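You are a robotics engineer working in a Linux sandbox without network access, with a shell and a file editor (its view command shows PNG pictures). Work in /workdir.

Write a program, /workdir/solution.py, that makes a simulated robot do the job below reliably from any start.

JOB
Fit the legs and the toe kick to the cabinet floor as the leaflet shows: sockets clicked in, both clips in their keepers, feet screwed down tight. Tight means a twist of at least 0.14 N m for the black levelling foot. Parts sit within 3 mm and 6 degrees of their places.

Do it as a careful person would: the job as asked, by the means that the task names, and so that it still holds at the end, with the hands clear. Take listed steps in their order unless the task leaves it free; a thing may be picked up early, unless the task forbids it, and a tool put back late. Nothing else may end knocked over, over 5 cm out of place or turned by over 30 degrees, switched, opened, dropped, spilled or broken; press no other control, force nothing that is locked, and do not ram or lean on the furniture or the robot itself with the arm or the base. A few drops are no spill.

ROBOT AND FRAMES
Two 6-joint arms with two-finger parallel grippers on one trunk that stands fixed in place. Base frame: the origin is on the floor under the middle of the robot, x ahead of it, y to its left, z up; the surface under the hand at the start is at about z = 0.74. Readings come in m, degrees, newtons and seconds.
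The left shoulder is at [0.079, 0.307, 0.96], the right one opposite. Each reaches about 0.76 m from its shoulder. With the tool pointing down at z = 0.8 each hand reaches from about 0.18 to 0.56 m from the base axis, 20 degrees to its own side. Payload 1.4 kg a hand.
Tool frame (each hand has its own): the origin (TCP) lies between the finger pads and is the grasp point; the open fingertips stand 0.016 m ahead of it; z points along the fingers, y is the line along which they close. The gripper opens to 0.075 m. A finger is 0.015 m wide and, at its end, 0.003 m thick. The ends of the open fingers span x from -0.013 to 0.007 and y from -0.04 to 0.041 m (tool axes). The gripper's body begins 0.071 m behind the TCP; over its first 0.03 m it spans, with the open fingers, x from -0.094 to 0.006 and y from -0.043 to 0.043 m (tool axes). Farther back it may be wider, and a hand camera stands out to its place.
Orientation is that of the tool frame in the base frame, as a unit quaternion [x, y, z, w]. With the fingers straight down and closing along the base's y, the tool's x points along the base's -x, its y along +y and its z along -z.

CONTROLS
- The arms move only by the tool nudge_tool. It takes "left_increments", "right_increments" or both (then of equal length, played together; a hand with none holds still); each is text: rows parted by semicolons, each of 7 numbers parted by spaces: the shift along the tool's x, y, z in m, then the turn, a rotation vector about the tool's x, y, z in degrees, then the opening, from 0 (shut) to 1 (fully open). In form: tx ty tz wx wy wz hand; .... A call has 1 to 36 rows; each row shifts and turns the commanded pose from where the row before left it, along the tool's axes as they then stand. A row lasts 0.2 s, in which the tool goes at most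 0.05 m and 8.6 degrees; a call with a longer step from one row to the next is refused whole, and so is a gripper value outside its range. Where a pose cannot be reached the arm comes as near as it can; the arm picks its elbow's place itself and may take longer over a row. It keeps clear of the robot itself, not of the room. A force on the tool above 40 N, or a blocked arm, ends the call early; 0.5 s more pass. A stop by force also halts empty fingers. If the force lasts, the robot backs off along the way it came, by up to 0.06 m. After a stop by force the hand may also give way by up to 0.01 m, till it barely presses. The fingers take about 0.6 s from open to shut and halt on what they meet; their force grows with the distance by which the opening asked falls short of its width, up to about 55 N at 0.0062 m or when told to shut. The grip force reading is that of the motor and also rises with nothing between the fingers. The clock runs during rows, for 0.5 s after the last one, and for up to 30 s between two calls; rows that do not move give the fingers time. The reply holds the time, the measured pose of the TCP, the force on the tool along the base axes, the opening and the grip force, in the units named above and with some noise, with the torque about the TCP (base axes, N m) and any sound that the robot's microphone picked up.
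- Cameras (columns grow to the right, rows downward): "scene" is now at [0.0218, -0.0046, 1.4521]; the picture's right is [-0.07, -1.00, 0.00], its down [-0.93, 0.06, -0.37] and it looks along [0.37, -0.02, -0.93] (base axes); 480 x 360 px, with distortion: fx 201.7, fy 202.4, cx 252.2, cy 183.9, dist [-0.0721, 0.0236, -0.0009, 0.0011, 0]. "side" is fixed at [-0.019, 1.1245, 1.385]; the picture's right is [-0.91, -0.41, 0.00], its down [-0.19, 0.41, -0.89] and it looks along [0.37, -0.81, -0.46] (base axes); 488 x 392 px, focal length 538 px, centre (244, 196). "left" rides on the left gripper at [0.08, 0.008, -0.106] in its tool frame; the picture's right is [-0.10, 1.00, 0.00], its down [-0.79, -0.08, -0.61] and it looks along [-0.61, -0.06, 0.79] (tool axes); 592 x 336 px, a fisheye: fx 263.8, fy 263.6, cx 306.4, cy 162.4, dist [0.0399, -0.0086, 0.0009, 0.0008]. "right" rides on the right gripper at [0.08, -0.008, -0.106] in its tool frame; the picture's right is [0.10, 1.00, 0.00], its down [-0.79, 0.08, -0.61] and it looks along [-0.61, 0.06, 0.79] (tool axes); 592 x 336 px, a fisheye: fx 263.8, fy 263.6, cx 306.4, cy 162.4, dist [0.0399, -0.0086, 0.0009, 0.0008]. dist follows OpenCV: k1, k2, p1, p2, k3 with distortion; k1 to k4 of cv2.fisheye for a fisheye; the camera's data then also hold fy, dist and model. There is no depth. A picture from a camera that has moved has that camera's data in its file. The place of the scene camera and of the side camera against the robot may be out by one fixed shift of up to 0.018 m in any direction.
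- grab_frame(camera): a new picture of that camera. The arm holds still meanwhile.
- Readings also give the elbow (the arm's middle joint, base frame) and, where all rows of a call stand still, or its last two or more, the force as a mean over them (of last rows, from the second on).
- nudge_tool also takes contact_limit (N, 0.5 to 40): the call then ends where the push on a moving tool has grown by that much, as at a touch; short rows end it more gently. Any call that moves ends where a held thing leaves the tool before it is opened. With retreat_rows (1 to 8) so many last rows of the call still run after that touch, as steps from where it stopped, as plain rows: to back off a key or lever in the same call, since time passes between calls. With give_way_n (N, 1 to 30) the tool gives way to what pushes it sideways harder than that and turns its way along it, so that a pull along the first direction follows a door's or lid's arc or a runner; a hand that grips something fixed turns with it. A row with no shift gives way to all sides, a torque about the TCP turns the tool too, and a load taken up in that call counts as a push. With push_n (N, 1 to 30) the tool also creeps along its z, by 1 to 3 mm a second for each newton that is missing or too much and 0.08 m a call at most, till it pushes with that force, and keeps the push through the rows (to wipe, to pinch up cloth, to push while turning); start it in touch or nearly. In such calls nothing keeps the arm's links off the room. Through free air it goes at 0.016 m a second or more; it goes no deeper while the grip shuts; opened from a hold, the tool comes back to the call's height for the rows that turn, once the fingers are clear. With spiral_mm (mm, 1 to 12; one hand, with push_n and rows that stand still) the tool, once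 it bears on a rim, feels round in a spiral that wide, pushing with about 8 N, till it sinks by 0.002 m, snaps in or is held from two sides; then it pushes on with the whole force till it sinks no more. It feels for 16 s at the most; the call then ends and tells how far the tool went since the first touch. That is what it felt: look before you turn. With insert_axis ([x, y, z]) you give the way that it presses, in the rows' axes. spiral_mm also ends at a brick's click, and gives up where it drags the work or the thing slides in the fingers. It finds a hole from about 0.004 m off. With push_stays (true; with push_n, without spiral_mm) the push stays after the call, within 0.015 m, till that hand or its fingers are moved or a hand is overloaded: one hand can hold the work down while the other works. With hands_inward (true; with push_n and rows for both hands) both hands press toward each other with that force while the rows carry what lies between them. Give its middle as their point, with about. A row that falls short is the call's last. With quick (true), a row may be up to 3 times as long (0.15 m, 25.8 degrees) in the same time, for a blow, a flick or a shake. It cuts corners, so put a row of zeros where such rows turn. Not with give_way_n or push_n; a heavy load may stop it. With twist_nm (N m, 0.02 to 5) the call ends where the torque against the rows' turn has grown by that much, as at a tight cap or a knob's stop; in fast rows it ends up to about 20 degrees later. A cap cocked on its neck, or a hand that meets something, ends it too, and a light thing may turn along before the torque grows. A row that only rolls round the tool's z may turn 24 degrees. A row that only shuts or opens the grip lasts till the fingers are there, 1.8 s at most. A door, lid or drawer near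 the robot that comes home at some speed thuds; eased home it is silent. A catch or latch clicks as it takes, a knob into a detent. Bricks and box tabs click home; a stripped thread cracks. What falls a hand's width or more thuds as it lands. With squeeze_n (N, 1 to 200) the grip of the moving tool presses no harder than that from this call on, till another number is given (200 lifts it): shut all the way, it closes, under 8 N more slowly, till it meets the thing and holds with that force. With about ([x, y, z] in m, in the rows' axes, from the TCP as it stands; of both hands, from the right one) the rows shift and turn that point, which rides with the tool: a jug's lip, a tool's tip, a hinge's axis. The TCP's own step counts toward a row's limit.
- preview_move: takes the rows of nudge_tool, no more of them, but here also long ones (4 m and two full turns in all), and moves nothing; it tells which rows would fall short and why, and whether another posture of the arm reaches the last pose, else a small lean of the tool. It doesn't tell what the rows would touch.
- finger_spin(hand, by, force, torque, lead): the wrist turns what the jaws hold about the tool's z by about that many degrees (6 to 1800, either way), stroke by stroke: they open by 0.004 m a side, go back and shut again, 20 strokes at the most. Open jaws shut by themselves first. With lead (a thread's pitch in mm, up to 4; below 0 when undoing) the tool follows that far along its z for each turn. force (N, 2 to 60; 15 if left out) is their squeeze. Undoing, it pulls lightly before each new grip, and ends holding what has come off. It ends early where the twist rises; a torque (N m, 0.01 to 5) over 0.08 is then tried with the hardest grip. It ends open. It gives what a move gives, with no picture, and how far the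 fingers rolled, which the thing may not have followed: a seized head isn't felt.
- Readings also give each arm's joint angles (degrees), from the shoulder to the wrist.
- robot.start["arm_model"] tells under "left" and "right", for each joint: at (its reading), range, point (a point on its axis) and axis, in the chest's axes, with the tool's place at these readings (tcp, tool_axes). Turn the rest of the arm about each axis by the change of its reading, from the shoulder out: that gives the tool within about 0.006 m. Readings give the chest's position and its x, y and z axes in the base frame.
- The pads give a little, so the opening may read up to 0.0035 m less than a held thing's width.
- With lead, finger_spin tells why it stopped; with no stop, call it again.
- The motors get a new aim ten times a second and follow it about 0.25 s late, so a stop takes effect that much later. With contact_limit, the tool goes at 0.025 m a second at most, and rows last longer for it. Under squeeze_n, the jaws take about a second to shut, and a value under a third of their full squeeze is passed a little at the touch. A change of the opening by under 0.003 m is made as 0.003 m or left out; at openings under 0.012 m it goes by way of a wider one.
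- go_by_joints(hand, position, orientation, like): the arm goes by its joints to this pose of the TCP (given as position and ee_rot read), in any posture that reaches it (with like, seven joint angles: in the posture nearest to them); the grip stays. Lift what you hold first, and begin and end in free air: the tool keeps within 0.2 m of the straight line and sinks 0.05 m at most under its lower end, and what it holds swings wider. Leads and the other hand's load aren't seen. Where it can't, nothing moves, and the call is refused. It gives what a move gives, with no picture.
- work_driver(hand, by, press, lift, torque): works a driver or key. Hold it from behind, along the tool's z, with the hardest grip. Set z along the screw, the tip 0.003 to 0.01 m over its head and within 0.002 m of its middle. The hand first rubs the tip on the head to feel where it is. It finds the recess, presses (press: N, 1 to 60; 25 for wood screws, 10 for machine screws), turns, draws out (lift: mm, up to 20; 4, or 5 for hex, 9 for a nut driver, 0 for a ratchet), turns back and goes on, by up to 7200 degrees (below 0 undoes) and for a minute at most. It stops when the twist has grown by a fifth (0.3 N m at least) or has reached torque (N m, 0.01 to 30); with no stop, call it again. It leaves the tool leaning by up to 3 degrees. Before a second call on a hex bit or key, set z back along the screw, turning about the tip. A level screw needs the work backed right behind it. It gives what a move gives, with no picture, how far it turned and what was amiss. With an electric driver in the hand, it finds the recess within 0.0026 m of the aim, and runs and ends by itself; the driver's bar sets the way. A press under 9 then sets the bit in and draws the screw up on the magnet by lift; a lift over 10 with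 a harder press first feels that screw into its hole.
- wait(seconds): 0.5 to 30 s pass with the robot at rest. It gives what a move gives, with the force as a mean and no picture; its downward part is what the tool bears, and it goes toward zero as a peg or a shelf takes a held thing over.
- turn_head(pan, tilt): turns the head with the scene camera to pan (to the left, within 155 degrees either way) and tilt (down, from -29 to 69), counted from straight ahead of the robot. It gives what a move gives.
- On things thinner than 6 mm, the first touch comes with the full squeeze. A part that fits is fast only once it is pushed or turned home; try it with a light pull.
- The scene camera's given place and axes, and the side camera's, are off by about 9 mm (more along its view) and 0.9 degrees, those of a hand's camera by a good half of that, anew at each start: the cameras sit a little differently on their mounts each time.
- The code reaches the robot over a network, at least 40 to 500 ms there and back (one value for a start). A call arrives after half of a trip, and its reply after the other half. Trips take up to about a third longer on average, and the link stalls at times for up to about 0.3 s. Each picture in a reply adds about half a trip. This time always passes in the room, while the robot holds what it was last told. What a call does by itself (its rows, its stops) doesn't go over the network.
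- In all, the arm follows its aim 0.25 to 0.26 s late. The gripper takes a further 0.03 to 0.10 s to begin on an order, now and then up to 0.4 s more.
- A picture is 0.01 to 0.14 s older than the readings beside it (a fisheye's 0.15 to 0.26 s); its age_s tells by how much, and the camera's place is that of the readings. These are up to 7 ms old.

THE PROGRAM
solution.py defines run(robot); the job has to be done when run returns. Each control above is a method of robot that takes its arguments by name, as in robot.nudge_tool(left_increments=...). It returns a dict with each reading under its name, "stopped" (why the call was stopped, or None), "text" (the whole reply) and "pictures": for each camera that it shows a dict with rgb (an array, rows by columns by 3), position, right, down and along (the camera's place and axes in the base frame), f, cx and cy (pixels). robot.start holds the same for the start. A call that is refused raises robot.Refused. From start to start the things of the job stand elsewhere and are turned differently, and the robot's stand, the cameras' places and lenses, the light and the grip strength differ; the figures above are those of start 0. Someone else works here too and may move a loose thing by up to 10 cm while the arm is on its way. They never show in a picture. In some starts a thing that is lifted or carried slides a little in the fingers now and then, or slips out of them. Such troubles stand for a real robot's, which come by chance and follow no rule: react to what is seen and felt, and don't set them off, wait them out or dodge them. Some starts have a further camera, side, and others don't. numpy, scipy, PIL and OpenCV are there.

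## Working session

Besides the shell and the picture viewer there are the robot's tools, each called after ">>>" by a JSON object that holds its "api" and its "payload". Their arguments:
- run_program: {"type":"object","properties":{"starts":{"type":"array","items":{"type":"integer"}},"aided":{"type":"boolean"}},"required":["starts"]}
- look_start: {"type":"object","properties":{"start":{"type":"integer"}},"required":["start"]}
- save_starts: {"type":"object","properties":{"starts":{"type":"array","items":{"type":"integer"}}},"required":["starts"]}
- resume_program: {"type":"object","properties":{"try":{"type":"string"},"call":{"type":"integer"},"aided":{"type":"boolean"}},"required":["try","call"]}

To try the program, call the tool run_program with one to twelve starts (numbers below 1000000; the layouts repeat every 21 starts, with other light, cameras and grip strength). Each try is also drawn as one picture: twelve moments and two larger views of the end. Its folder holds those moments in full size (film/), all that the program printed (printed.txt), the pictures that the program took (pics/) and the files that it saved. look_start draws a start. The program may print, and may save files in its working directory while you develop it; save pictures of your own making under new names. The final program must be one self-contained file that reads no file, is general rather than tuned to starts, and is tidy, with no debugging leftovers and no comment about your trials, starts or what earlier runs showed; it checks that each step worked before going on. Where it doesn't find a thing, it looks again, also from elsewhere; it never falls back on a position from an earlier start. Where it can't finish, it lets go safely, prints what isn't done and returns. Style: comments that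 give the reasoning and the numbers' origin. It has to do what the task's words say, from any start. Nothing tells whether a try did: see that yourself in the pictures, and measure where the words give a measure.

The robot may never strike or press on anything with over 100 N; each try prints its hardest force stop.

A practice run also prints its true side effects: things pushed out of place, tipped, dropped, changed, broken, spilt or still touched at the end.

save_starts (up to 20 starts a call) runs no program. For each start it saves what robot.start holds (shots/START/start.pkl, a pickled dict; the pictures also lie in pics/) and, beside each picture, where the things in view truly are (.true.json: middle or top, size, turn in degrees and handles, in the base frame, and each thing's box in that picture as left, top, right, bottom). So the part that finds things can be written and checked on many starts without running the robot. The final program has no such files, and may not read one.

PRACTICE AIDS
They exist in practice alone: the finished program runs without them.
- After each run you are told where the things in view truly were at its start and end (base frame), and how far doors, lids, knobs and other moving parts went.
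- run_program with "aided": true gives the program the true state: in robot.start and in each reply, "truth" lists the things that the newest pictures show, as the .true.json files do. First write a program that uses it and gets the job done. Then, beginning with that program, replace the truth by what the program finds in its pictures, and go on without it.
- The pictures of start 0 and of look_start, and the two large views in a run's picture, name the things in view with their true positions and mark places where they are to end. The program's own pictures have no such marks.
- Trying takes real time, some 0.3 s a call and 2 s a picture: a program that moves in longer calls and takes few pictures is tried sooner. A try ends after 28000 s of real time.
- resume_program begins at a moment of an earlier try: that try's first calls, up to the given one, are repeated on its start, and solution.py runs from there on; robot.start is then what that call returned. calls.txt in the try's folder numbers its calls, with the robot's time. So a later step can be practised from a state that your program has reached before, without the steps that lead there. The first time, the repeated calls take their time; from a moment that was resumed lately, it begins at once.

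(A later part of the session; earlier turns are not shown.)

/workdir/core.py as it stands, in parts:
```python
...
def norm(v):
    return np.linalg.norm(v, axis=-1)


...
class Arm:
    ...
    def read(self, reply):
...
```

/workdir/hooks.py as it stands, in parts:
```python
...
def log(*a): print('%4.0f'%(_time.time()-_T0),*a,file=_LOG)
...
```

```bash
cd /workdir && cat src/p3_vision.py; cat hooks.py ed.py build.py st.py g.sh
```

```text
# ---------------------------------------------------------------------------------- pictures
# A tone is log brightness, log red/green and log blue/green. Counted from the tone of the
# green mat it hardly changes with light or camera. Middle and width of each class, measured:

TONES = np.array([[0, 0, 0], [0.45, 0.29, -0.18], [-0.85, 0.115, 0.135], [0, 0.11, 0.14],
                  [-0.4, -0.33, 0.52], [-0.5, 0.24, 0.11], [0.9, 0.13, 0.12], [-0.5, 0.115, 0.135]])
TONE_WIDTHS = np.array([[0.5, 0.05, 0.05], [0.5, 0.06, 0.08], [0.4, 0.05, 0.05], [0.35, 0.05, 0.05],
                        [0.7, 0.14, 0.13], [0.45, 0.05, 0.05], [0.3, 0.05, 0.06]])
# Colour differences are small but steady, so they weigh more in an edge than brightness.
TONE_WEIGHT = np.array([1, 2.5, 2], np.float32)
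# Blur and rounded edges make every part look smaller by so many pixels all round.
ROUNDED = 0.35


def lookup(image, uv):
    """The image's values at an array of points."""
    flat = uv.reshape(-1, 2).astype(np.float32)
    rows = np.vstack([flat, np.zeros((-len(flat) % 512, 2), np.float32)]).reshape(-1, 512, 2)
    values = cv2.remap(image, rows, None, cv2.INTER_LINEAR, borderMode=cv2.BORDER_REPLICATE)
    return values.reshape((-1,) + image.shape[2:])[:len(flat)].reshape(uv.shape[:-1] + image.shape[2:])


def disc(radius):
    return cv2.getStructuringElement(cv2.MORPH_ELLIPSE, (2 * radius + 1,) * 2)


def camera_pose(picture):
    u, _, vt = np.linalg.svd(np.c_[picture["right"], picture["down"], picture["along"]])
    pose = shift(picture["position"])
    pose[:3, :3] = u @ vt
    return pose


class View:
    """A picture with its lens. Given is the camera's pose as told, pose as calibrated."""

    def __init__(self, picture, mat=None):
        self.rgb = picture["rgb"].astype(np.float32)
        self.size = np.array(self.rgb.shape[1::-1])
        self.focal = np.array([picture["f"], picture.get("fy", picture["f"])])
        self.centre = np.array([picture["cx"], picture["cy"]])
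        self.fisheye = picture.get("model") == "fisheye"
        self.dist = np.array(picture.get("dist", np.zeros(5)), float)
        self.pose = self.given = camera_pose(picture)

        logs = np.log(cv2.GaussianBlur(self.rgb, (0, 0), 0.6) + 8)
        tone = np.stack([logs.mean(-1), logs[..., 0] - logs[..., 1], logs[..., 2] - logs[..., 1]], -1)
        self.tone = tone * TONE_WEIGHT
        tone[..., 1:] = cv2.GaussianBlur(tone[..., 1:], (0, 0), 0.7)
        red, blue = tone[::3, ::3, 1], tone[::3, ::3, 2]
        green = (red + blue < -0.14) & (np.abs(red - blue) < 0.22)
        # Close to the panel too little of the mat shows; then the camera's last value serves.
        self.mat = np.median(tone[::3, ::3][green], 0) if mat is None or green.mean() > 0.06 else mat
        tone -= self.mat
        odds = np.stack([-((tone - t.astype(np.float32)) ** 2) @ (0.5 / w ** 2).astype(np.float32)
                         for t, w in zip(TONES, TONE_WIDTHS)])
        odds = np.exp(np.maximum(odds - odds.max(0), -30))
        self.classes = odds / odds.sum(0)
        self.cache = {}

    def likeness(self, shape):
        return np.tensordot(shape.looks, self.classes, 1)

    def layers(self, shape, blur):
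        """Tone, and likeness to the shape's colour as a fourth layer."""
        key = (shape.looks.tobytes(), blur)
        if key not in self.cache:
            self.cache[key] = (cv2.GaussianBlur(self.layers(shape, 0), (0, 0), blur) if blur
                               else np.dstack([self.tone, self.likeness(shape)]))
        return self.cache[key]

    def pixels(self, points):
        """Where points of the camera's frame show."""
        k, xy = self.dist, points[..., :2]
        if self.fisheye:
            r = norm(xy) + 1e-12
            a = np.arctan2(r, points[..., 2])
            flat = xy * (a * np.polyval([*k[3::-1], 1], np.minimum(a * a, 2)) / r)[..., None]
        else:
            xy = xy / np.maximum(points[..., 2:], 0.05)
            r2 = np.minimum((xy ** 2).sum(-1, keepdims=True), 2.5)
            flat = xy * (np.polyval([k[4], k[1], k[0], 1], r2) + 2 * xy @ k[[3, 2], None]) \
                + r2 * k[[3, 2]]
        return flat * self.focal + self.centre

    def rays(self, uv):
        """Unit rays through pixels, in the camera's frame."""
        wanted = (uv - self.centre) / self.focal
        flat = wanted
        for _ in range(6):
            r = norm(flat)[..., None] + 1e-12
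            ray = np.concatenate([flat * np.sin(r) / r, np.cos(r)] if self.fisheye
                                 else [flat, np.ones_like(r)], -1)
            flat = flat + wanted - (self.pixels(ray) - self.centre) / self.focal
        return unit(ray)

    def show(self, points):
        """Where points of the base frame show."""
        return self.pixels(carry(inverse(self.pose), points))

    def on_level(self, uv, z):
        """Where the rays through pixels meet a level plane."""
        rays = self.rays(uv) @ self.pose[:3, :3].T
        return self.pose[:3, 3] + rays * (z - self.pose[2, 3]) / np.minimum(rays[..., 2:], -0.02)

    def inside(self, uv, margin=4):
        within = np.all((uv > margin) & (uv < self.size - 1 - margin), -1)
        # The fisheye's picture circle ends about 290 px from its centre.
        return within & (norm(uv - self.centre) < 289 - margin) if self.fisheye else within

    def silhouette(self, shape, X, corner=(0, 0), size=None):
        """Mask of a shape at X (camera frame), in the whole picture or a window of it."""
        mask = np.zeros(tuple(self.size if size is None else size)[::-1], np.uint8)
        for solid in shape.solids:
            points = carry(X, solid.points)
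            uv = self.pixels(points[points[:, 2] > 0]) - corner
            if len(uv) > 2:
                cv2.fillConvexPoly(mask, cv2.convexHull(np.round(uv * 8).astype(np.int32)), 1, shift=3)
        return mask

    def cover(self, bodies, margin):
        """Mask of what the bodies cover, with a margin of some pixels."""
        if "rays" not in self.cache:
            self.cache["rays"] = self.rays(np.dstack(np.meshgrid(*(np.arange(0.5, n, 2) for n in self.size))))
        rays = self.cache["rays"]
        mask = np.uint8(cast(bodies, rays.reshape(-1, 3))[2] >= 0).reshape(rays.shape[:2])
        return cv2.dilate(np.kron(mask, np.ones((2, 2), np.uint8)), disc(margin)) > 0


class Outline:
    """Points on the edges that a shape at X (camera frame) shows among other bodies."""

    def __init__(self, view, shape, X, others, clear):
        R, eye = X[:3, :3], inverse(X)[:3, 3]
        step = max(2 * norm(carry(X, shape.middle)) / view.focal[0], shape.radius / 70)
        runs = [run for solid in shape.solids for run in solid.edges(eye, step)]
        local, tangent = (np.vstack(part) for part in zip(*runs))
        points = carry(X, local)
        uv = view.pixels(points)
        m = view.inside(uv) & (points[:, 2] > 0.02)
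        local, tangent, points, uv = local[m], tangent[m], points[m], uv[m]
        along = (view.pixels(points + 1e-4 * tangent @ R.T) - uv) / 1e-4
        weight = np.minimum(norm(along) * step / 2, 2)
        along = unit(along)
        across = along[:, ::-1] * [1, -1]

        # A ray just to either side tells whether the edge is seen, and what meets there.
        rays = view.rays(np.vstack([uv + across / 4, uv - across / 4]))
        depth, stuff, who, normal = (a.reshape((2, len(uv)) + a.shape[1:])
                                     for a in cast([(shape, X), *others], rays))
        distance = norm(points)
        pixel = distance / view.focal[0]
        same = stuff[0] == stuff[1]
        seen = (depth.min(0) > distance - 4 * pixel) \
            & ((who == 0) & (np.abs(depth - distance) < 6 * pixel)).any(0) \
            & ~(same & ((normal[0] * normal[1]).sum(-1) > 0.9) & (np.ptp(depth, axis=0) < 0.004))
        # What stands in front is not known exactly, so keep some pixels clear of it.
        k = np.flatnonzero(seen)
        around = np.vstack([uv[k] + clear * v[k] for v in (across, -across, along, -along)])
        seen[k] = cast(others, view.rays(around))[0].reshape(4, -1).min(0) > distance[k] - 0.004

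        # Against the unknown background the shape's own colour has to end; between two known
        # stuffs the tone has to step their way; at a crease any step will do, but counts less.
        contrast = (TONES[stuff[0]] - TONES[stuff[1]]) * TONE_WEIGHT
        self.inward = ((who[1] < 0).astype(float) - (who[0] < 0))[seen]
        self.own = ((who[0] == 0).astype(float) - (who[1] == 0))[seen]
        self.signed = (norm(contrast) > 0.55)[seen] & (self.inward == 0)
        self.contrast = unit(contrast)[seen]
        self.weight = weight[seen] * np.where(self.signed | (self.inward != 0), 1, 0.4)
        self.uv, self.across, self.local = uv[seen], across[seen], local[seen]
        # How each point moves in the picture with a twist of the shape.
        slide = np.stack([view.pixels(points[seen] + 1e-5 * axis) - self.uv for axis in R.T], -1) / 1e-5
        self.motion = np.concatenate([slide, np.cross(self.local[:, None], slide)], -1)
        self.normal_motion = np.einsum("ni,nik->nk", self.across, self.motion)

    def evidence(self, steps, some=slice(None)):
        """How well steps of the four layers, across the edge, suit the points."""
        size = norm(steps[..., :3])
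        signed = 1.5 * (steps[..., :3] * self.contrast[some]).sum(-1) - 0.5 * size
        inward = self.inward[some]
        return np.where(inward != 0, size * np.clip(3 * steps[..., 3] * inward, 0, 1),
                        np.where(self.signed[some], np.maximum(signed, 0), size))

    def snap(self, view, shape, reach):
        """Offset to the best edge within reach of each point, and its strength from 0 to 1."""
        at = np.arange(-reach - 1, reach + 1.01, 0.25)
        uv = self.uv + at[:, None, None] * self.across
        along = self.across[:, ::-1] * [1, -1]

        def steps(image):
            profile = sum(lookup(image, uv + k * along) for k in (-1, 0, 1)) / 3
            return profile[8:] - profile[:-8]

        at, e = at[4:-4, None], self.evidence(steps(view.layers(shape, 0)))
        peak = np.zeros(e.shape, bool)
        peak[1:-1] = (e[1:-1] >= e[:-2]) & (e[1:-1] > e[2:])
        value = peak * e / (e + 0.15) * np.exp(-0.5 * (at / reach) ** 2)
        best = value.argmax(0), np.arange(len(self.uv))
        # The logarithm pulls an edge to its dark side, so the place comes from plain values.
        plain = steps(view.rgb)
        plain = (plain * unit(plain[best])).sum(-1) * (np.abs(at - at[best[0], 0]) < 1.01)
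        top = np.maximum(plain - 0.7 * plain.max(0), 0) + 1e-9
        offset = (top * at).sum(0) / top.sum(0) - ROUNDED * self.own
        return offset, (value[best] > 0) * e[best] ** 2 / (e[best] ** 2 + 0.012)


class Fit:
    """The pose X (camera frame) near a guess at which a shape's outline suits the picture.

    Quality is the share of the outline that lies on edges, support that share's length in
    points, info the inverse covariance that the picture alone gives.
    """

    def __init__(self, view, shape, guess, cov, others=(), clear=2, seed=0):
        self.view, self.shape, self.guess, self.cov = view, shape, guess, cov
        self.others, self.clear = others, clear
        values, vectors = np.linalg.eigh(cov)
        # The search runs in z, which is counted in standard deviations of the guess.
        self.scale = vectors * np.sqrt(np.maximum(values, 0))
        self.quality = self.support = self.score = 0
        self.info = np.zeros((6, 6))
        if self.move(np.zeros(6)) and self.search(np.random.default_rng(seed)):
            self.refine()

    def move(self, z):
        self.z, self.X = z, self.guess @ twist(self.scale @ z)
        self.outline = Outline(self.view, self.shape, self.X, self.others, self.clear)
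        return len(self.outline.uv) >= 10

    def search(self, rng):
        """Random search, coarse to fine, on ever less blurred pictures."""
        o = self.outline
        moves = o.normal_motion @ self.scale
        values, axes = np.linalg.eigh(moves.T @ (moves * o.weight[:, None]) / o.weight.sum())
        pixels = np.sqrt(np.maximum(values, 1e-9))
        reach, count = 1.3 * pixels[-1], 800
        while reach > 1:
            o = self.outline
            blur = float(np.clip(np.round(reach / 2) / 2, 1, 4))
            image = self.view.layers(self.shape, blur)
            some = slice(None, None, 1 + len(o.uv) // 150)
            motion, side = (o.motion[some] @ self.scale).reshape(-1, 6).T, blur * o.across[some]

            def value(dz):
                uv = o.uv[some] + (dz @ motion).reshape(len(dz), -1, 2)
                e = o.evidence(lookup(image, uv + side) - lookup(image, uv - side), some)
                return (e / (e + 0.25)) @ o.weight[some] / o.weight[some].sum() \
                    - 0.004 * ((self.z + dz) ** 2).sum(1)

            width = np.minimum(1.2, reach / pixels) * (pixels > blur / 2)
            tries = np.vstack([np.zeros(6), rng.normal(size=(count, 6)) * width @ axes.T])
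            for narrow in (1, 0.5):
                best = tries[np.argsort(-value(tries))[:6]]
                near = rng.normal(size=(180, 6)) * np.minimum(width, narrow * blur / pixels) @ axes.T
                tries = np.vstack([best, np.repeat(best, 30, 0) + near])
            if not self.move(self.z + tries[value(tries).argmax()]):
                return False
            reach, count = reach / 3, 250
        return True

    def refine(self):
        """Robust least squares on the distances to the nearest edges."""
        for reach in (2.5, 1.75, 1.75):
            o = self.outline
            offset, strength = o.snap(self.view, self.shape, reach)
            moves, dz = o.normal_motion @ self.scale, np.zeros(6)
            for width in (1.5, 1, 0.7, 0.7):
                w = 1.5 * o.weight * strength / (1 + ((offset - moves @ dz) / width) ** 2) ** 2
                dz = np.linalg.solve(moves.T @ (moves * w[:, None]) + np.eye(6),
                                     moves.T @ (w * offset) - self.z)
            if reach < 2 and np.abs(moves @ dz).max() < 0.4:
                self.z = self.z + dz
                self.X = self.guess @ twist(self.scale @ self.z)
                break
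            if not self.move(self.z + dz):
                return
        self.support = o.weight @ (strength * np.exp(-0.5 * ((offset - moves @ dz) / 0.8) ** 2))
        self.quality = self.support / o.weight.sum()
        self.score = self.quality - 0.003 * self.z @ self.z
        self.info = o.normal_motion.T @ (o.normal_motion * w[:, None])

    def colours(self):
        """Of the pixels that the shape should cover: the share that has its colours, the share
        that nothing hides, and how much of their shading its faces explain."""
        view, shape = self.view, self.shape
        uv = np.argwhere(view.silhouette(shape, self.X))[:, ::-1]
        uv = uv[view.inside(uv)]
< truncated lines 290-302 >
...re], np.ones(pure.sum())], tone[pure, 0]
        shading = 1 - (light - faces @ np.linalg.lstsq(faces, light, rcond=None)[0]).var() / (light.var() + 1e-4) \
            if pure.sum() > 30 else 0
        return right.mean(), seen.sum() / (who == 0).sum(), shading

    def scanned(self, changes):
        """This fit, or a better one after one of some changes to its pose: those that move too
        little of the outline for the search to notice. It has to gain some edge points."""
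        def gain(change):
            outline = Outline(self.view, self.shape, self.X @ change, self.others, self.clear)
            if len(outline.uv) < 10:
                return -np.inf
            offset, strength = outline.snap(self.view, self.shape, 1.75)
            return outline.weight @ (strength * np.exp(-0.5 * (offset / 0.8) ** 2) - 0.4)

        if not len(changes):
            return self
        best = max(changes, key=gain)
        if gain(best) < gain(LEVEL) + 1:
            return self
        fit = Fit(self.view, self.shape, self.X @ best, self.cov / 4, self.others, self.clear)
        fit.cov = self.cov
        return fit if fit.quality > self.quality - 0.03 else self

    def narrowed(self):
        """What is left of the guess's covariance; neighbouring points share their errors."""
        return np.linalg.solve(self.cov @ self.info / 3 + np.eye(6), self.cov)


def best_fit(view, shape, guess, cov, others=(), clear=2, enough=0.62):
    """A fit that is repeated with other random draws unless it is plainly good."""
    fits = []
    while len(fits) < 3 and not (fits and max(f.score for f in fits) > enough):
        fits.append(Fit(view, shape, guess, cov, others, clear, seed=len(fits)))
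    return max(fits, key=lambda f: f.score)
# ---- development hooks
import time as _time, pickle as _pickle, json as _json, glob as _glob, os as _os, traceback as _tb
np.set_printoptions(precision=1,suppress=True,linewidth=220)
_LOG=open('log.txt','w',buffering=1); _T0=_time.time(); _ST=int(_os.getcwd().split('start')[-1].split('_')[0])
def log(*a): print('%4.0f'%(_time.time()-_T0),*a,file=_LOG)
def kname(n): return [k for k in('socket','foot','clip','board','panel','leg') if k in n][0].replace('board','toe kick')
def yaw(X): return np.degrees(np.arctan2(X[1,0],X[0,0]))
def fmt(X): return '%s %s'%(np.round(X[:3,3]*1000,1),np.round(np.degrees(Rotation.from_matrix(X[:3,:3]).as_rotvec()),1))
_CENTRE={'socket':5.5,'leg':39,'foot':15.5}
class Dev:
    t=0; truth=[]; pics=0; calls=0; scene=None; last=None
def truth0():
    T={}
    for f in _glob.glob(f'/workdir/shots/{_ST%21}/pics/*.true.json'):
        for t in _json.load(open(f))['things']: T[(t['name'],tuple(t['centre']))]=t
    return list(T.values())
def versus(t,tr):
    if not tr: return '%s %s t%.0f'%(t.kind.name,np.round(t.middle*1000).astype(int),tilt(t.pose))
    u=min(tr,key=lambda u:norm(u['centre']-t.middle)); per=360/len(t.kind.alike); dy=(yaw(t.pose)-u['yaw']+per/2)%per-per/2
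    return '%s%s %s y%.0f t%.0f/%d d%.2f'%(t.kind.name,'' if kname(u['name'])==t.kind.name else '!='+kname(u['name']),np.round((t.middle-u['centre'])*1000).astype(int),dy if per>20 else 0,tilt(t.pose),u['tilt'],t.seen_from)
def panel_versus(S,tr):
    for u in tr:
        if 'panel' in u['name']: return 'panel err %s %.1f'%(np.round((S.panel[:3,3]-u['centre'])*1000-[0,0,9],1),(yaw(S.panel)-u['yaw']+180)%360-180)
def draw(v,bodies,s=2):
    im=cv2.resize((255*(v.rgb[:,:,::-1]/255.)**0.7).astype('uint8'),None,fx=s,fy=s,interpolation=cv2.INTER_CUBIC)
    for i,(sh,X) in enumerate(bodies):
        if sh in (HOUSING,PLATFORM): continue
        for p in Outline(v,sh,X,bodies[:i]+bodies[i+1:],1).uv: cv2.circle(im,tuple(int(a) for a in np.round((p+.5)*s-.5)),int(s>=4),(0,0,255),-1)
    return np.ascontiguousarray(im[::-1,::-1] if v.fisheye else im)
def state(S):
    import copy
    c=S.calibration
    return dict(cal=dict(c.__dict__),mat=S.mat,fixed=S.fixed,mats=dict(S.mats),start=getattr(S,'panel_start',None),
      things=[(t.kind.name,t.X,t.cov,t.seen_from,None if t.holder is None else 'panel' if t.holder is c else t.holder.name) for t in S.things],done=[t.done for t in S.things],
      arms={n:{k:v for k,v in a.__dict__.items() if k!='scene'} for n,a in S.arms.items()})
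def restore(S,d):
    S.calibration.__dict__.update(d['cal']); S.mat,S.fixed,S.mats=d['mat'],d['fixed'],d['mats']; K={k.name:k for k in(*SMALL_KINDS,BOARDS)}; S.things=[]; S.panel_start=d.get('start')
    for n,a in d['arms'].items(): S.arms[n].__dict__.update(a)
    for k,X,cov,sf,h in d['things']:
        t=Thing(K[k],X,cov,sf); t.holder=None if h is None else S.calibration if h=='panel' else S.arms[h]; S.things.append(t)
    for t,x in zip(S.things,d.get('done',[])): t.done=x
def dump(o,name):
    import gzip
    with gzip.open(name,'wb',1) as f: _pickle.dump(o,f)
def undump(name):
    import gzip
    return _pickle.load(gzip.open(name,'rb'))
class Spy:
    def __init__(s,robot): s.r=robot; s.start=robot.start; s.Refused=robot.Refused; Dev.truth=robot.start.get('truth',[])
    def __getattr__(s,name):
        def f(**k):
            r=getattr(s.r,name)(**k); Dev.calls+=1
            if name=='grab_frame': Dev.pic=r['pictures'][k['camera']]; Dev.truth=r.get('truth',[])
            if name!='grab_frame': Dev.t=r.get('t',0)
            extra=[l for l in r['text'].split('\n') if not l.startswith(('t:','left_','right_','left joints','right joints','chest','head pan','stops so far'))]
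            if extra and name!='grab_frame': log('  call',Dev.calls,name,{a:b for a,b in k.items() if 'incr' not in a},' | '.join(extra)[:400])
            return r
        return f
def wrap(cls,name):
    def deco(g):
        old=getattr(cls,name); setattr(cls,name,lambda *a,**k:g(old,*a,**k))
    return deco
@wrap(Scene,'picture')
def _(old,S,name):
    v=old(S,name); Dev.pics+=1; Dev.scene=S
    d=state(S); d['mat']=d['fixed']=None
    dump(dict(pic=Dev.pic,name=name,state=d,truth=Dev.truth),'v%03d.gz'%Dev.pics); log('picture',Dev.pics,name,'call',Dev.calls); return v
@wrap(Calibration,'learn')
def _(old,c,predict,view,fit):
    X,cov=c.expect(predict,view); old(c,predict,view,fit)
    log('  learn',predict.__name__,'q%.2f s%.2f n%.0f'%(fit.quality,fit.score,fit.support),fmt(inverse(X)@fit.X),'off',c.offsets(view.name) if view.name in SIDES else '',panel_versus(Dev.scene,Dev.truth) if c.panel is not None else '')
@wrap(Scene,'see')
def _(old,S,view,thing,*a,**k):
    X=thing.pose; r=old(S,view,thing,*a,**k); f=Dev.last
    log('  see',r,'q%.2f s%.2f n%.0f c%.2f'%(f.quality,f.score,f.support,f.colours()[0] if f.support else 0),fmt(inverse(X)@thing.pose),versus(thing,Dev.truth)); return r
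@wrap(Scene,'add')
def _(old,S,thing):
    old(S,thing)
    if thing.seen_from<0.6 or thing.kind is BOARDS: log('  add',versus(thing,Dev.truth))
_best_fit=best_fit
def best_fit(*a,**k):
    Dev.last=_best_fit(*a,**k); return Dev.last
def guarded(f):
    def run(robot):
        try: f(Spy(robot))
        except (Exception,TooMany): log(_tb.format_exc()); print(_tb.format_exc()[-300:])
    return run
@wrap(Arm,'settle')
def _(old,A,goal,point=PAD,*a,**k):
    n=Dev.calls; r=old(A,goal,point,*a,**k); o=A.off(goal,point); log('  settle',Dev.calls-n,o[:3]*1000,np.degrees(o[3:])); return r
def _planned(old,S,*a):
    t0=_time.time(); m=old(S,*a); kind=m.thing.kind
    if isinstance(m,Drag):
        log('plan DRAG',kind.name,np.round(m.thing.middle*1000).astype(int),m.arm.name,'c%.1f w%.0f lean%.0f'%(m.cost,m.width*1000,180-tilt(m.pick)),m.arm.joints_at(m.pick),m.way*1000,'%.1fs'%(_time.time()-t0)); return m
    hp=lambda M:'lean%.0f room%.0f roll%.0f'%(180-tilt(M),joint_room(m.arm.joints_at(M)),m.arm.joints_at(M)[5])
    log('plan',kind.name,np.round(m.thing.middle*1000).astype(int),m.arm.name,'c%.1f g%d w%.1f'%(m.cost,m.index[1],kind.costs[m.index[1]]),hp(m.pick),'->',hp(m.place),np.round(m.target[:3,3]*1000).astype(int),'final' if m.final else 'STAGE','%.1fs'%(_time.time()-t0)); return m
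wrap(Planner,'plan')(_planned); wrap(Planner,'plan_aside')(_planned)
def checkpoint(S,name=''):
    dump(state(S),'cp_%d.gz'%Dev.calls); log('CHECKPOINT',name,Dev.calls)
def resumed(robot,run,call,cls=None):
    pics=_pickle.load(open(f'/workdir/shots/{_ST%21}/start.pkl','rb'))['pictures']; robot.start=dict(robot.start,pictures=pics)
    S=(cls or Job)(robot); restore(S,undump(f'/workdir/runs/{run}/cp_{call}.gz')); Dev.scene=S; Dev.calls=call; Dev.resumed=True; return S
def stat(A,goal,thing,tag):
    o=A.off(goal,thing.X[:3,3]); log(tag,'off',o[:3]*1000,np.degrees(o[3:]),'F',A.force,'w%.1f'%(A.width*1000),'aim-read',(A.aim-A.read_pose)[:3,3]*1000)
def true_in(t,seat):
    P=[u for u in Dev.truth if 'panel' in u['name']]; 
    if not P or not Dev.truth: return 'no truth'
    P=P[0]; u=min(Dev.truth,key=lambda u:norm(u['centre']-t.middle)); S=Dev.scene
    F=shift(np.add(P['centre'],[0,0,.009]))@rot(2,np.clip((yaw(S.panel)-P['yaw']+180)%360-180,-.5,.5)+P['yaw'])@seat
    c={'socket':(0,0,5.5),'leg':(0,0,39),'foot':(0,0,15.5),'clip':(0,-11,10),'toe kick':(0,4,42.5)}[t.kind.name]; per=360/len(t.kind.alike)
    return 'TRUE %s y%.0f t%d'%(carry(inverse(F),u['centre'])*1000-c,(u['yaw']-yaw(F)+per/2)%per-per/2,u['tilt'])
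def rel(t,seat):
    S=Dev.scene; X=min(inverse(S.panel@seat)@t.pose@t.kind.alike,key=lambda X:gap(X,LEVEL)[1]); return fmt(X)+' '+true_in(t,seat)
def seat_of(t): return min(Dev.scene.seats(t.kind),key=lambda X:norm(((Dev.scene.panel@X)[:3,3]-t.pose[:3,3])[:2]))
def read_rel(t): return fmt(min(inverse(Dev.scene.panel@seat_of(t))@t.pose@t.kind.alike,key=lambda X:gap(X,LEVEL)[1]))
@wrap(Arm,'work')
def _(old,A,*a,**k):
    r=old(A,*a,**k); log('>>   work',Dev.calls,read_rel(A.load) if A.load else '','F',A.force,'T',np.round(r[A.name+'_ft_torque'],2).tolist(),'w%.1f'%(A.width*1000)); return r
@wrap(Job,'watch')
def _(old,S,t):
    try: return old(S,t)
    finally: log('>> watch',Dev.pics,'q%.2f'%Dev.last.quality,rel(t,seat_of(t)))
@wrap(Job,'lower')
def _(old,S,t,most):
    A=t.holder; o=A.send; z=[]
    def send(*a,**k):
        r=o(*a,**k); z.append((round(A.pose[2,3]*1000,1),round(A.force[2],1))); return r
    A.send=send; old(S,t,most); del A.send; log('>> lower',' '.join('%.1f:%.1f'%p for p in z),read_rel(t))
@wrap(Job,'step')
def _(old,S,kind,seat):
    checkpoint(S); log('== STEP',kind.name,np.round((S.panel@seat)[:2,3]*1000),'call',Dev.calls,'t%.0f'%Dev.t,'cpu%.0f'%_time.process_time()); old(S,kind,seat)
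    t=S.in_seat(kind,seat); log('== result',kind.name,t and t.done,t and rel(t,seat))
@wrap(Job,'note')
def _(old,S,trouble):
    log('!! TROUBLE',trouble,'call',Dev.calls,'pic',Dev.pics,' '.join(f.name for f in _tb.extract_tb(trouble.__traceback__) if f.name not in('_','<lambda>','_planned'))); old(S,trouble); checkpoint(S)
    if not isinstance(trouble,Trouble): log(_tb.format_exc())
    Dev.troubles=getattr(Dev,'troubles',0)+1
    if Dev.troubles>=MAX_TROUBLES: raise TooMany('too many troubles')
MAX_TROUBLES=7
class TooMany(BaseException): pass
@wrap(Job,'gather')
def _(old,S):
    if not Dev.resumed: surveyed(S)
    old(S)
Dev.resumed=False
def surveyed(S):
    tr=truth0(); dump(state(S),'survey.gz'); log('== survey',panel_versus(S,tr),len(S.things),[k.name for k in S.missing()],'; '.join(versus(t,tr) for t in S.things))
@wrap(Job,'stroke')
def _(old,S,sweep,h):
    r=old(S,sweep,h); log('>> stroke',sweep.arm.name,sweep.headings[[0,-1]],'lean%.0f'%(180-tilt(sweep.grasp)),r[0],'%.0f h%.1f'%(r[1],r[2]*1000)); return r
@wrap(Job,'measure')
def _(old,S,t,v):
    r=old(S,t,v); log('>> measure',Dev.pics,r,'q%.2f'%Dev.last.quality,rel(t,seat_of(t))); return r
@wrap(Job,'measure_board')
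def _(old,S,t):
    old(S,t); log('>> check_board',rel(t,seat_of(t)))
@wrap(Job,'grasp')
def _(old,S,m,*a):
    old(S,m,*a); log('>> grasped',m.thing.kind.name,'w%.1f'%(m.arm.width*1000),'call',Dev.calls)
_run=run
run=guarded(_run)
def go_on(robot,name,call):
    S=resumed(robot,name,call); start=S.panel_start
    def prepare():
        if start is not None: S.panel_start=start
        if any(a.load or not a.opening for a in S.arms.values()): S.recover()
        if not any(t.done for t in S.things): Job.prepare(S)
    S.prepare=prepare; S.work(); S.finish()
for _n in ('draw_panel','push_panel','draw_nearer'):
    @wrap(Job,_n)
    def _(old,S,a,_n=_n):
        checkpoint(S); log('== ',_n,a*1000 if _n!='draw_nearer' else '','call',Dev.calls); old(S,a); log('== done',_n,fmt(S.panel),panel_versus(S,Dev.truth))
def at_picture(robot,run,n,call):
    pics=_pickle.load(open(f'/workdir/shots/{_ST%21}/start.pkl','rb'))['pictures']; robot.start=dict(robot.start,pictures=pics)
    S=Job(robot); d=undump(f'/workdir/runs/{run}/v%03d.gz'%n)['state']; s=undump(f'/workdir/runs/{run}/survey.gz'); d['mat'],d['fixed']=s['mat'],s['fixed']
    restore(S,d); Dev.scene=S; Dev.calls=call; Dev.resumed=True; return S
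import glob
def sub(a,b,n=1):
    fs=[f for f in glob.glob('/workdir/src/p*.py') if a in open(f).read()]
    assert len(fs)==1,(fs,a)
    s=open(fs[0]).read(); assert n==0 or s.count(a)==n,(s.count(a),a); open(fs[0],'w').write(s.replace(a,b))
def cut(a,b,new):
    """replace from the start of a up to (not including) b"""
    fs=[f for f in glob.glob('/workdir/src/p*.py') if a in open(f).read()]
    assert len(fs)==1,(fs,a)
    s=open(fs[0]).read(); i=s.index(a); j=len(s) if b is None else s.index(b,i+1); open(fs[0],'w').write(s[:i]+new+s[j:])
import glob,sys
src=''.join(open(f).read() for f in sorted(glob.glob('/workdir/src/p*.py')))
open('/workdir/core.py','w').write(src)
if len(sys.argv)>1:
    open('/workdir/solution.py','w').write(src if sys.argv[1]=='final' else src+'\n\n'+open('/workdir/hooks.py').read()+'\n'+(open(sys.argv[1]).read() if sys.argv[1]!='dev' else ''))
import sys,glob,re
for d in sorted(glob.glob(f'/workdir/runs/{sys.argv[1]}*')):
    L=[re.sub(' +',' ',l.strip()) for l in open(d+'/log.txt')]; out=[]; cur=None
    for l in L:
        m=re.match(r'\d+ == STEP (\w+)',l)
        if m:
            cur=dict(k=m[1],w=0,lean='',st=0,res='',tr='',g=0); out.append(cur)
        if cur is None: continue
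        m=re.search(r'plan .*-> lean(\d+).*final',l)
        if m: cur['lean']=m[1]
        if '>> grasped' in l: cur['g']+=1; cur['w']=0
        if '>> watch' in l: cur['w']+=1
        if 'TROUBLE' in l: cur['tr']='!'
        m=re.search(r'== result.*TRUE \[(.*)\] (y\S+) (t\d+)',l)
        if m and cur['k'] in('toe','clip'): cur['res']='('+','.join('%.0f'%(float(x)-(2 if cur['k']=='toe' and i==1 else 0)) for i,x in enumerate(m[1].split()))+m[2]+')'
    print(d[-12:],' '.join('%s%s%s:%d%s%s'%(c['k'][0].upper(),c['lean'],'*'*(c['g']-1),max(c['w']-1,0),c['tr'],c['res']) for c in out))
#!/bin/bash
# g.sh [run] [pattern]: marked lines of the newest (or given) run
r=${1:-$(ls runs | sort | tail -1)}
for d in runs/$r*; do echo "== $d"; grep -E "${2:->>|call [0-9]+ [nfw]|Trace|Error|Trouble|CHECK}" $d/log.txt | sed 's/  */ /g; s/\[ /[/g; s/ \]/]/g' | cut -c1-${W:-200} | tail -${N:-150}; done
```

```bash
cd /workdir && for d in runs/0[2-4]*; do grep -H "check_board" $d/log.txt 2>/dev/null | sed 's/  */ /g; s/runs\///; s/\/log.txt: *[0-9]* >> check_board//' | cut -c1-150; done | tail -60; cat shots/0/pics/000_scene.true.json | head -c 1800
```

```text
031_start7 False [ 3.4 -0.9 0.9] [-0.5 -0.1 0. ] TRUE [35.1 1.4 -0.5] y0 t0
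031_start7 False [1.5 1.7 0.4] [ 0. -0.1 0.1] TRUE [29.1 2.5 -0.5] y0 t0
031_start7 False [3.6 1.7 0.3] [ 0. -0. 0.] TRUE [27.1 2.5 -0.5] y-1 t0
031_start7 False [2.9 2.3 0.5] [-0. -0.1 -0.1] TRUE [24.1 3.6 -0.5] y-1 t0
031_start7 False [ 3.9 -0.2 0.8] [-0.4 -0. 0. ] TRUE [18.1 1.6 -0.5] y-1 t0
031_start7 False [0.2 1.4 0.3] [ 0. -0. -0.1] TRUE [12.1 2.7 -0.5] y-1 t0
031_start7 False [2.1 2.6 0.5] [-0.1 -0.1 0.2] TRUE [ 9.1 3.7 -0.5] y0 t0
031_start9 False [-0.9 2.1 1.1] [-0.1 -0.1 -0. ] TRUE [-0.3 3.7 -0.5] y-0 t0
031_start9 False [-1.8 1.2 0.9] [ 0. -0.1 0. ] TRUE [-1.2 2.6 -0.5] y-0 t0
031_start9 False [-2.7 -1. 1.1] [-0.4 -0.1 -0.1] TRUE [-2.2 1.6 -0.5] y-0 t0
031_start9 False [-0.4 2.1 0.9] [-0.1 -0.1 -0. ] TRUE [ 0.7 3.7 -0.5] y-0 t0
031_start9 False [-1.2 2.4 1. ] [-0.2 -0.2 0.1] TRUE [-0.3 4.7 -0.5] y-0 t0
031_start9 False [-1.7 9.9 0.8] [ 0.1 -0.1 -0.2] TRUE [-0.8 13.7 0.5] y-0 t4
039_start36 [ 0.4 -0. -0.1] [-0.1 0.1 0. ] TRUE [ 0.1 1.5 -0.5] y0 t0
039_start36 [-46.9 -0.6 0.2] [-0.5 -0. 0.1] TRUE [ 0. 1.5 -0.5] y0 t0
039_start36 [1.8 2.5 0. ] [-0.3 -0. 0.4] TRUE [-1.2 4.5 -0.5] y0 t0
039_start36 [-55.4 -0.6 -0.1] [-0.4 0. 0.1] TRUE [-1. 1.5 -0.5] y0 t0
039_start36 [-55.5 0.6 -0.1] [-0.2 -0. 0.2] TRUE [-1.1 2.5 -0.5] y0 t0
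039_start36 [-52.6 0.1 -0.1] [-0.4 0. 0.1] TRUE [-0.1 2.5 -0.5] y0 t0
039_start36 [ -0.4 -11.2 -0.6] [0.2 0.1 0.5] TRUE [-0.1 -9.5 -0.5] y0 t0
039_start36 [3.2 0. 0.1] [-0.4 -0. -0.2] TRUE [-0. 2.5 -0.5] y0 t0
039_start36 [ 3.6 1.8 -0.1] [-0.2 -0. 0.6] TRUE [ 0.9 3.6 -0.5] y0 t0
039_start36 [-61.5 2.1 -0.1] [-0.3 0. 0.5] TRUE [-1.4 4.5 -0.5] y1 t0
039_start37 [-0.2 -1.2 1.2] [-0.2 -0.1 -0.2] TRUE [ 0.5 1.5 -0.5] y-1 t0
039_start37 [ 0.9 -1.7 0.8] [-0.2 -0.1 -0.1] TRUE [ 0.3 0.5 -0.5] y-1 t0
039_start37 [-1.7 1.8 0.7] [ 0. -0.1 -0.3] TRUE [-1.4 3.6 -0.5] y-1 t0
039_start37 [0.1 1.8 0.9] [-0.1 -0.1 0.2] TRUE [ 0.6 3.5 -0.5] y0 t0
039_start37 [-0.1 0.6 0.6] [ 0. -0.1 0.3] TRUE [ 0.5 2.5 -0.5] y0 t0
039_start37 [ 1. -3.5 1. ] [-0.2 -0.1 0. ] TRUE [ 1.1 -1.6 -0.5] y0 t0
039_start37 [3. 1.8 0.6] [ 0. -0. -0.] TRUE [ 2.5 3.3 -0.5] y-1 t0
039_start37 [-4. -1.8 0.9] [-0.2 -0.1 0.2] TRUE [-3.7 0.8 -0.5] y0 t0
039_start37 [-1.1 -0.5 1.2] [-0.5 -0.2 -0.2] TRUE [-0.6 2.5 -0.5] y-1 t0
039_start37 [-1.2 -0.6 1.3] [-0.5 -0.2 -0.2] TRUE [-0.5 2.5 -0.5] y-1 t0
039_start37 [-1.6 -1.1 1.6] [-0.7 -0.1 -0.1] TRUE [-0.5 2.5 -0.5] y-1 t0
039_start39 [ 0.2 -1.1 -0.5] [-0.2 0. -0. ] TRUE [ 0.3 0.8 -0.5] y0 t0
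039_start39 [ 0.2 -1. -0.3] [-0.1 0. -0. ] TRUE [ 0.2 0.8 -0.5] y0 t0
039_start39 [-2.2 -1.1 0.6] [ 0.1 -0.1 0. ] TRUE [ 0.3 0.8 -0.5] y0 t0
047_start105 [-2.7 -0.1 0.1] [-0.4 -0. -0. ] TRUE [-1.6 2.4 -0.5] y-0 t0
047_start105 [ 0. -0.5 0. ] [-0.4 -0. -0.1] TRUE [ 1.5 1.6 -0.5] y-0 t0
047_start105 [-0.2 -0.5 -0.1] [-0.5 0. -0.1] TRUE [ 1.5 1.6 -0.5] y-0 t0
047_start107 [ 0.5 1.2 -0.1] [-0.2 -0. -0.1] TRUE [ 0.2 5.8 -0.5] y0 t0
047_start107 [0.5 1.1 0.2] [ 0.1 -0. -0.2] TRUE [0.4 4.8 0.5] y0 t1
047_start107 [ 0.1 0.2 -0.2] [-0.1 -0. 0.3] TRUE [ 0.3 3.8 -0.5] y0 t0
047_start107 [ 0.2 0.1 -0.2] [-0.1 -0. 0.3] TRUE [ 0.3 3.8 -0.5] y0 t0
047_start108 [ 1.1 -0.9 0.9] [-0.4 -0. -0.1] TRUE [ 2. 1.8 -0.5] y-0 t0
047_start108 [ 1.3 -0.9 0.8] [-0.4 -0.1 -0.1] TRUE [ 2. 1.8 -0.5] y-0 t0
047_start108 [ 1.5 -0.9 1. ] [-0.4 -0.1 -0.1] TRUE [ 2. 1.8 -0.5] y-0 t0
047_start109 [-0.7 -1.1 0.8] [-0.5 -0.2 0.3] TRUE [-1. 0.7 -0.5] y-0 t0
047_start109 [-2.8 -0.9 0.7] [-0.5 -0.2 0.1] TRUE [-2.1 0.7 -0.5] y-0 t0
047_start109 [-0. -0.8 0.7] [-0.6 -0.2 0.1] TRUE [-0. 0.8 -0.5] y-0 t0
047_start109 [ 0.6 -0.9 0.9] [-0.6 -0.2 0.1] TRUE [ 0.2 0.8 -0.5] y-0 t0
047_start109 [-0.1 -0.9 0.7] [-0.5 -0.3 0.1] TRUE [ 0.1 0.8 -0.5] y-0 t0
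047_start110 [ 0. -0.2 0.1] [-0.5 -0. -0.1] TRUE [ 1.8 1.8 -0.5] y-0 t0
047_start110 [ 0.1 -0.2 0.1] [-0.4 0.1 -0.1] TRUE [ 1.8 1.8 -0.5] y-1 t0
047_start110 [ 0.3 -0.1 0.1] [-0.5 0. -0.1] TRUE [ 1.7 1.8 -0.5] y-1 t0
047_start110 [ 0.3 -0.2 0.1] [-0.5 0. -0.1] TRUE [ 1.7 1.8 -0.5] y-1 t0
047_start111 [ 2.1 -0.8 0.5] [-0.4 -0.1 -0.2] TRUE [ 2.5 2.1 -0.5] y0 t0
047_start111 [ 2. -0.8 0.7] [-0.3 -0.1 -0.2] TRUE [ 2.5 2.1 -0.5] y0 t0
047_start111 [ 1.6 -0.1 -0.2] [-0.2 0.1 -0.2] TRUE [ 2.5 2.1 -0.5] y0 t0
047_start119 [ 5.6 -1.4 -0.2] [-0.2 -0.1 0. ] TRUE [ 6.2 1. -0.5] y0 t0
{"time_s": 0.0, "things": [{"name": "cabinet floor panel", "centre": [0.513, -0.071, 0.749], "size": [0.38, 0.24, 0.018], "yaw": -95.0, "tilt": 0, "foot_top_z": [0.74, 0.758], "box": [214, 112, 313, 165]}, {"name": "grey cabinet leg", "centre": [0.465, 0.269, 0.779], "size": [0.032, 0.032, 0.078], "yaw": -39.0, "tilt": 0, "foot_top_z": [0.74, 0.818], "box": [168, 139, 183, 156]}, {"name": "grey cabinet leg", "centre": [0.299, 0.234, 0.779], "size": [0.032, 0.032, 0.078], "yaw": -51.0, "tilt": 0, "foot_top_z": [0.74, 0.818], "box": [174, 179, 190, 195]}, {"name": "grey cabinet leg", "centre": [0.421, -0.478, 0.779], "size": [0.032, 0.032, 0.078], "yaw": -125.0, "tilt": 0, "foot_top_z": [0.74, 0.818], "box": [361, 138, 379, 156]}, {"name": "grey cabinet leg", "centre": [0.5, -0.436, 0.779], "size": [0.032, 0.032, 0.078], "yaw": -87.0, "tilt": 0, "foot_top_z": [0.74, 0.818], "box": [347, 127, 361, 139]}, {"name": "blue toe kick clip", "centre": [0.622, 0.221, 0.75], "size": [0.042, 0.064, 0.02], "yaw": 58.0, "tilt": 0, "foot_top_z": [0.74, 0.76], "box": [186, 112, 200, 127]}, {"name": "blue toe kick clip", "centre": [0.68, -0.411, 0.75], "size": [0.042, 0.064, 0.02], "yaw": 116.0, "tilt": 0, "foot_top_z":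 [0.74, 0.76], "box": [328, 95, 336, 108]}, {"name": "brown toe kick board", "centre": [0.307, -0.008, 0.782], "size": [0.38, 0.028, 0.085], "yaw": -93.0, "tilt": 0, "foot_top_z": [0.74, 0.825], "box": [194, 175, 307, 190]}, {"name": "black leg socket", "centre": [0.352, -0.387, 0.756], "size": [0.07, 0.044, 0.033], "yaw": -14.0, "tilt": 31, "foot_top_z": [0.731, 0.781], "box": [344, 157, 356, 178]}, {"name": "black levelling foot", "centre": [0.396, 0.426, 0.755], "size": [0.048, 0.048, 0.031], "yaw": -164.0, "tilt": 0, "foot_top_z": [0.74, 0.771], "box": [129, 163, 144, 
```

```bash
cd /workdir && cat > t60.py <<'E'
import glob,re,numpy as np
rows=[]
for d in sorted(glob.glob('runs/04[0-7]*')):
    try: L=open(d+'/log.txt').read().split('\n')
    except: continue
    last=None
    for l in L:
        if ' settle ' in l: last=l
        if '>> grasped' in l and last:
            v=[float(x) for x in re.findall(r'-?\d+\.\d*',last.split('settle')[1])]
            rows.append((np.linalg.norm(v[:3]),np.linalg.norm(v[3:6]),d,l.split('grasped')[1]))
rows.sort(reverse=True); print(len(rows))
for r in rows[:14]: print('%.1f %.1f'%r[:2],r[2:])
rows.sort(key=lambda r:-r[1])
for r in rows[:6]: print('%.1f %.1f'%r[:2],r[2:])
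E
python3 t60.py
```

```text
147
17.9 6.2 ('runs/047_start119', ' toe kick w15.8 call 539')
4.5 0.7 ('runs/047_start106', ' leg w30.8 call 269')
2.0 0.4 ('runs/047_start119', ' leg w30.7 call 497')
2.0 0.5 ('runs/047_start107', ' clip w40.9 call 386')
2.0 0.4 ('runs/047_start108', ' clip w40.3 call 389')
1.9 0.3 ('runs/047_start107', ' foot w46.2 call 614')
1.8 0.3 ('runs/047_start109', ' socket w41.1 call 139')
1.8 0.3 ('runs/047_start119', ' leg w31.0 call 407')
1.7 0.3 ('runs/047_start108', ' foot w46.4 call 520')
1.7 0.2 ('runs/047_start107', ' socket w40.9 call 111')
1.7 0.2 ('runs/047_start105', ' socket w41.0 call 187')
1.7 0.3 ('runs/047_start108', ' socket w41.0 call 123')
1.7 0.2 ('runs/047_start109', ' socket w41.0 call 114')
1.7 0.1 ('runs/047_start109', ' toe kick w15.8 call 330')
17.9 6.2 ('runs/047_start119', ' toe kick w15.8 call 539')
4.5 0.7 ('runs/047_start106', ' leg w30.8 call 269')
1.0 0.6 ('runs/047_start110', ' socket w41.1 call 94')
1.4 0.6 ('runs/047_start111', ' socket w42.0 call 80')
0.9 0.6 ('runs/047_start106', ' socket w41.0 call 171')
2.0 0.5 ('runs/047_start107', ' clip w40.9 call 386')
```

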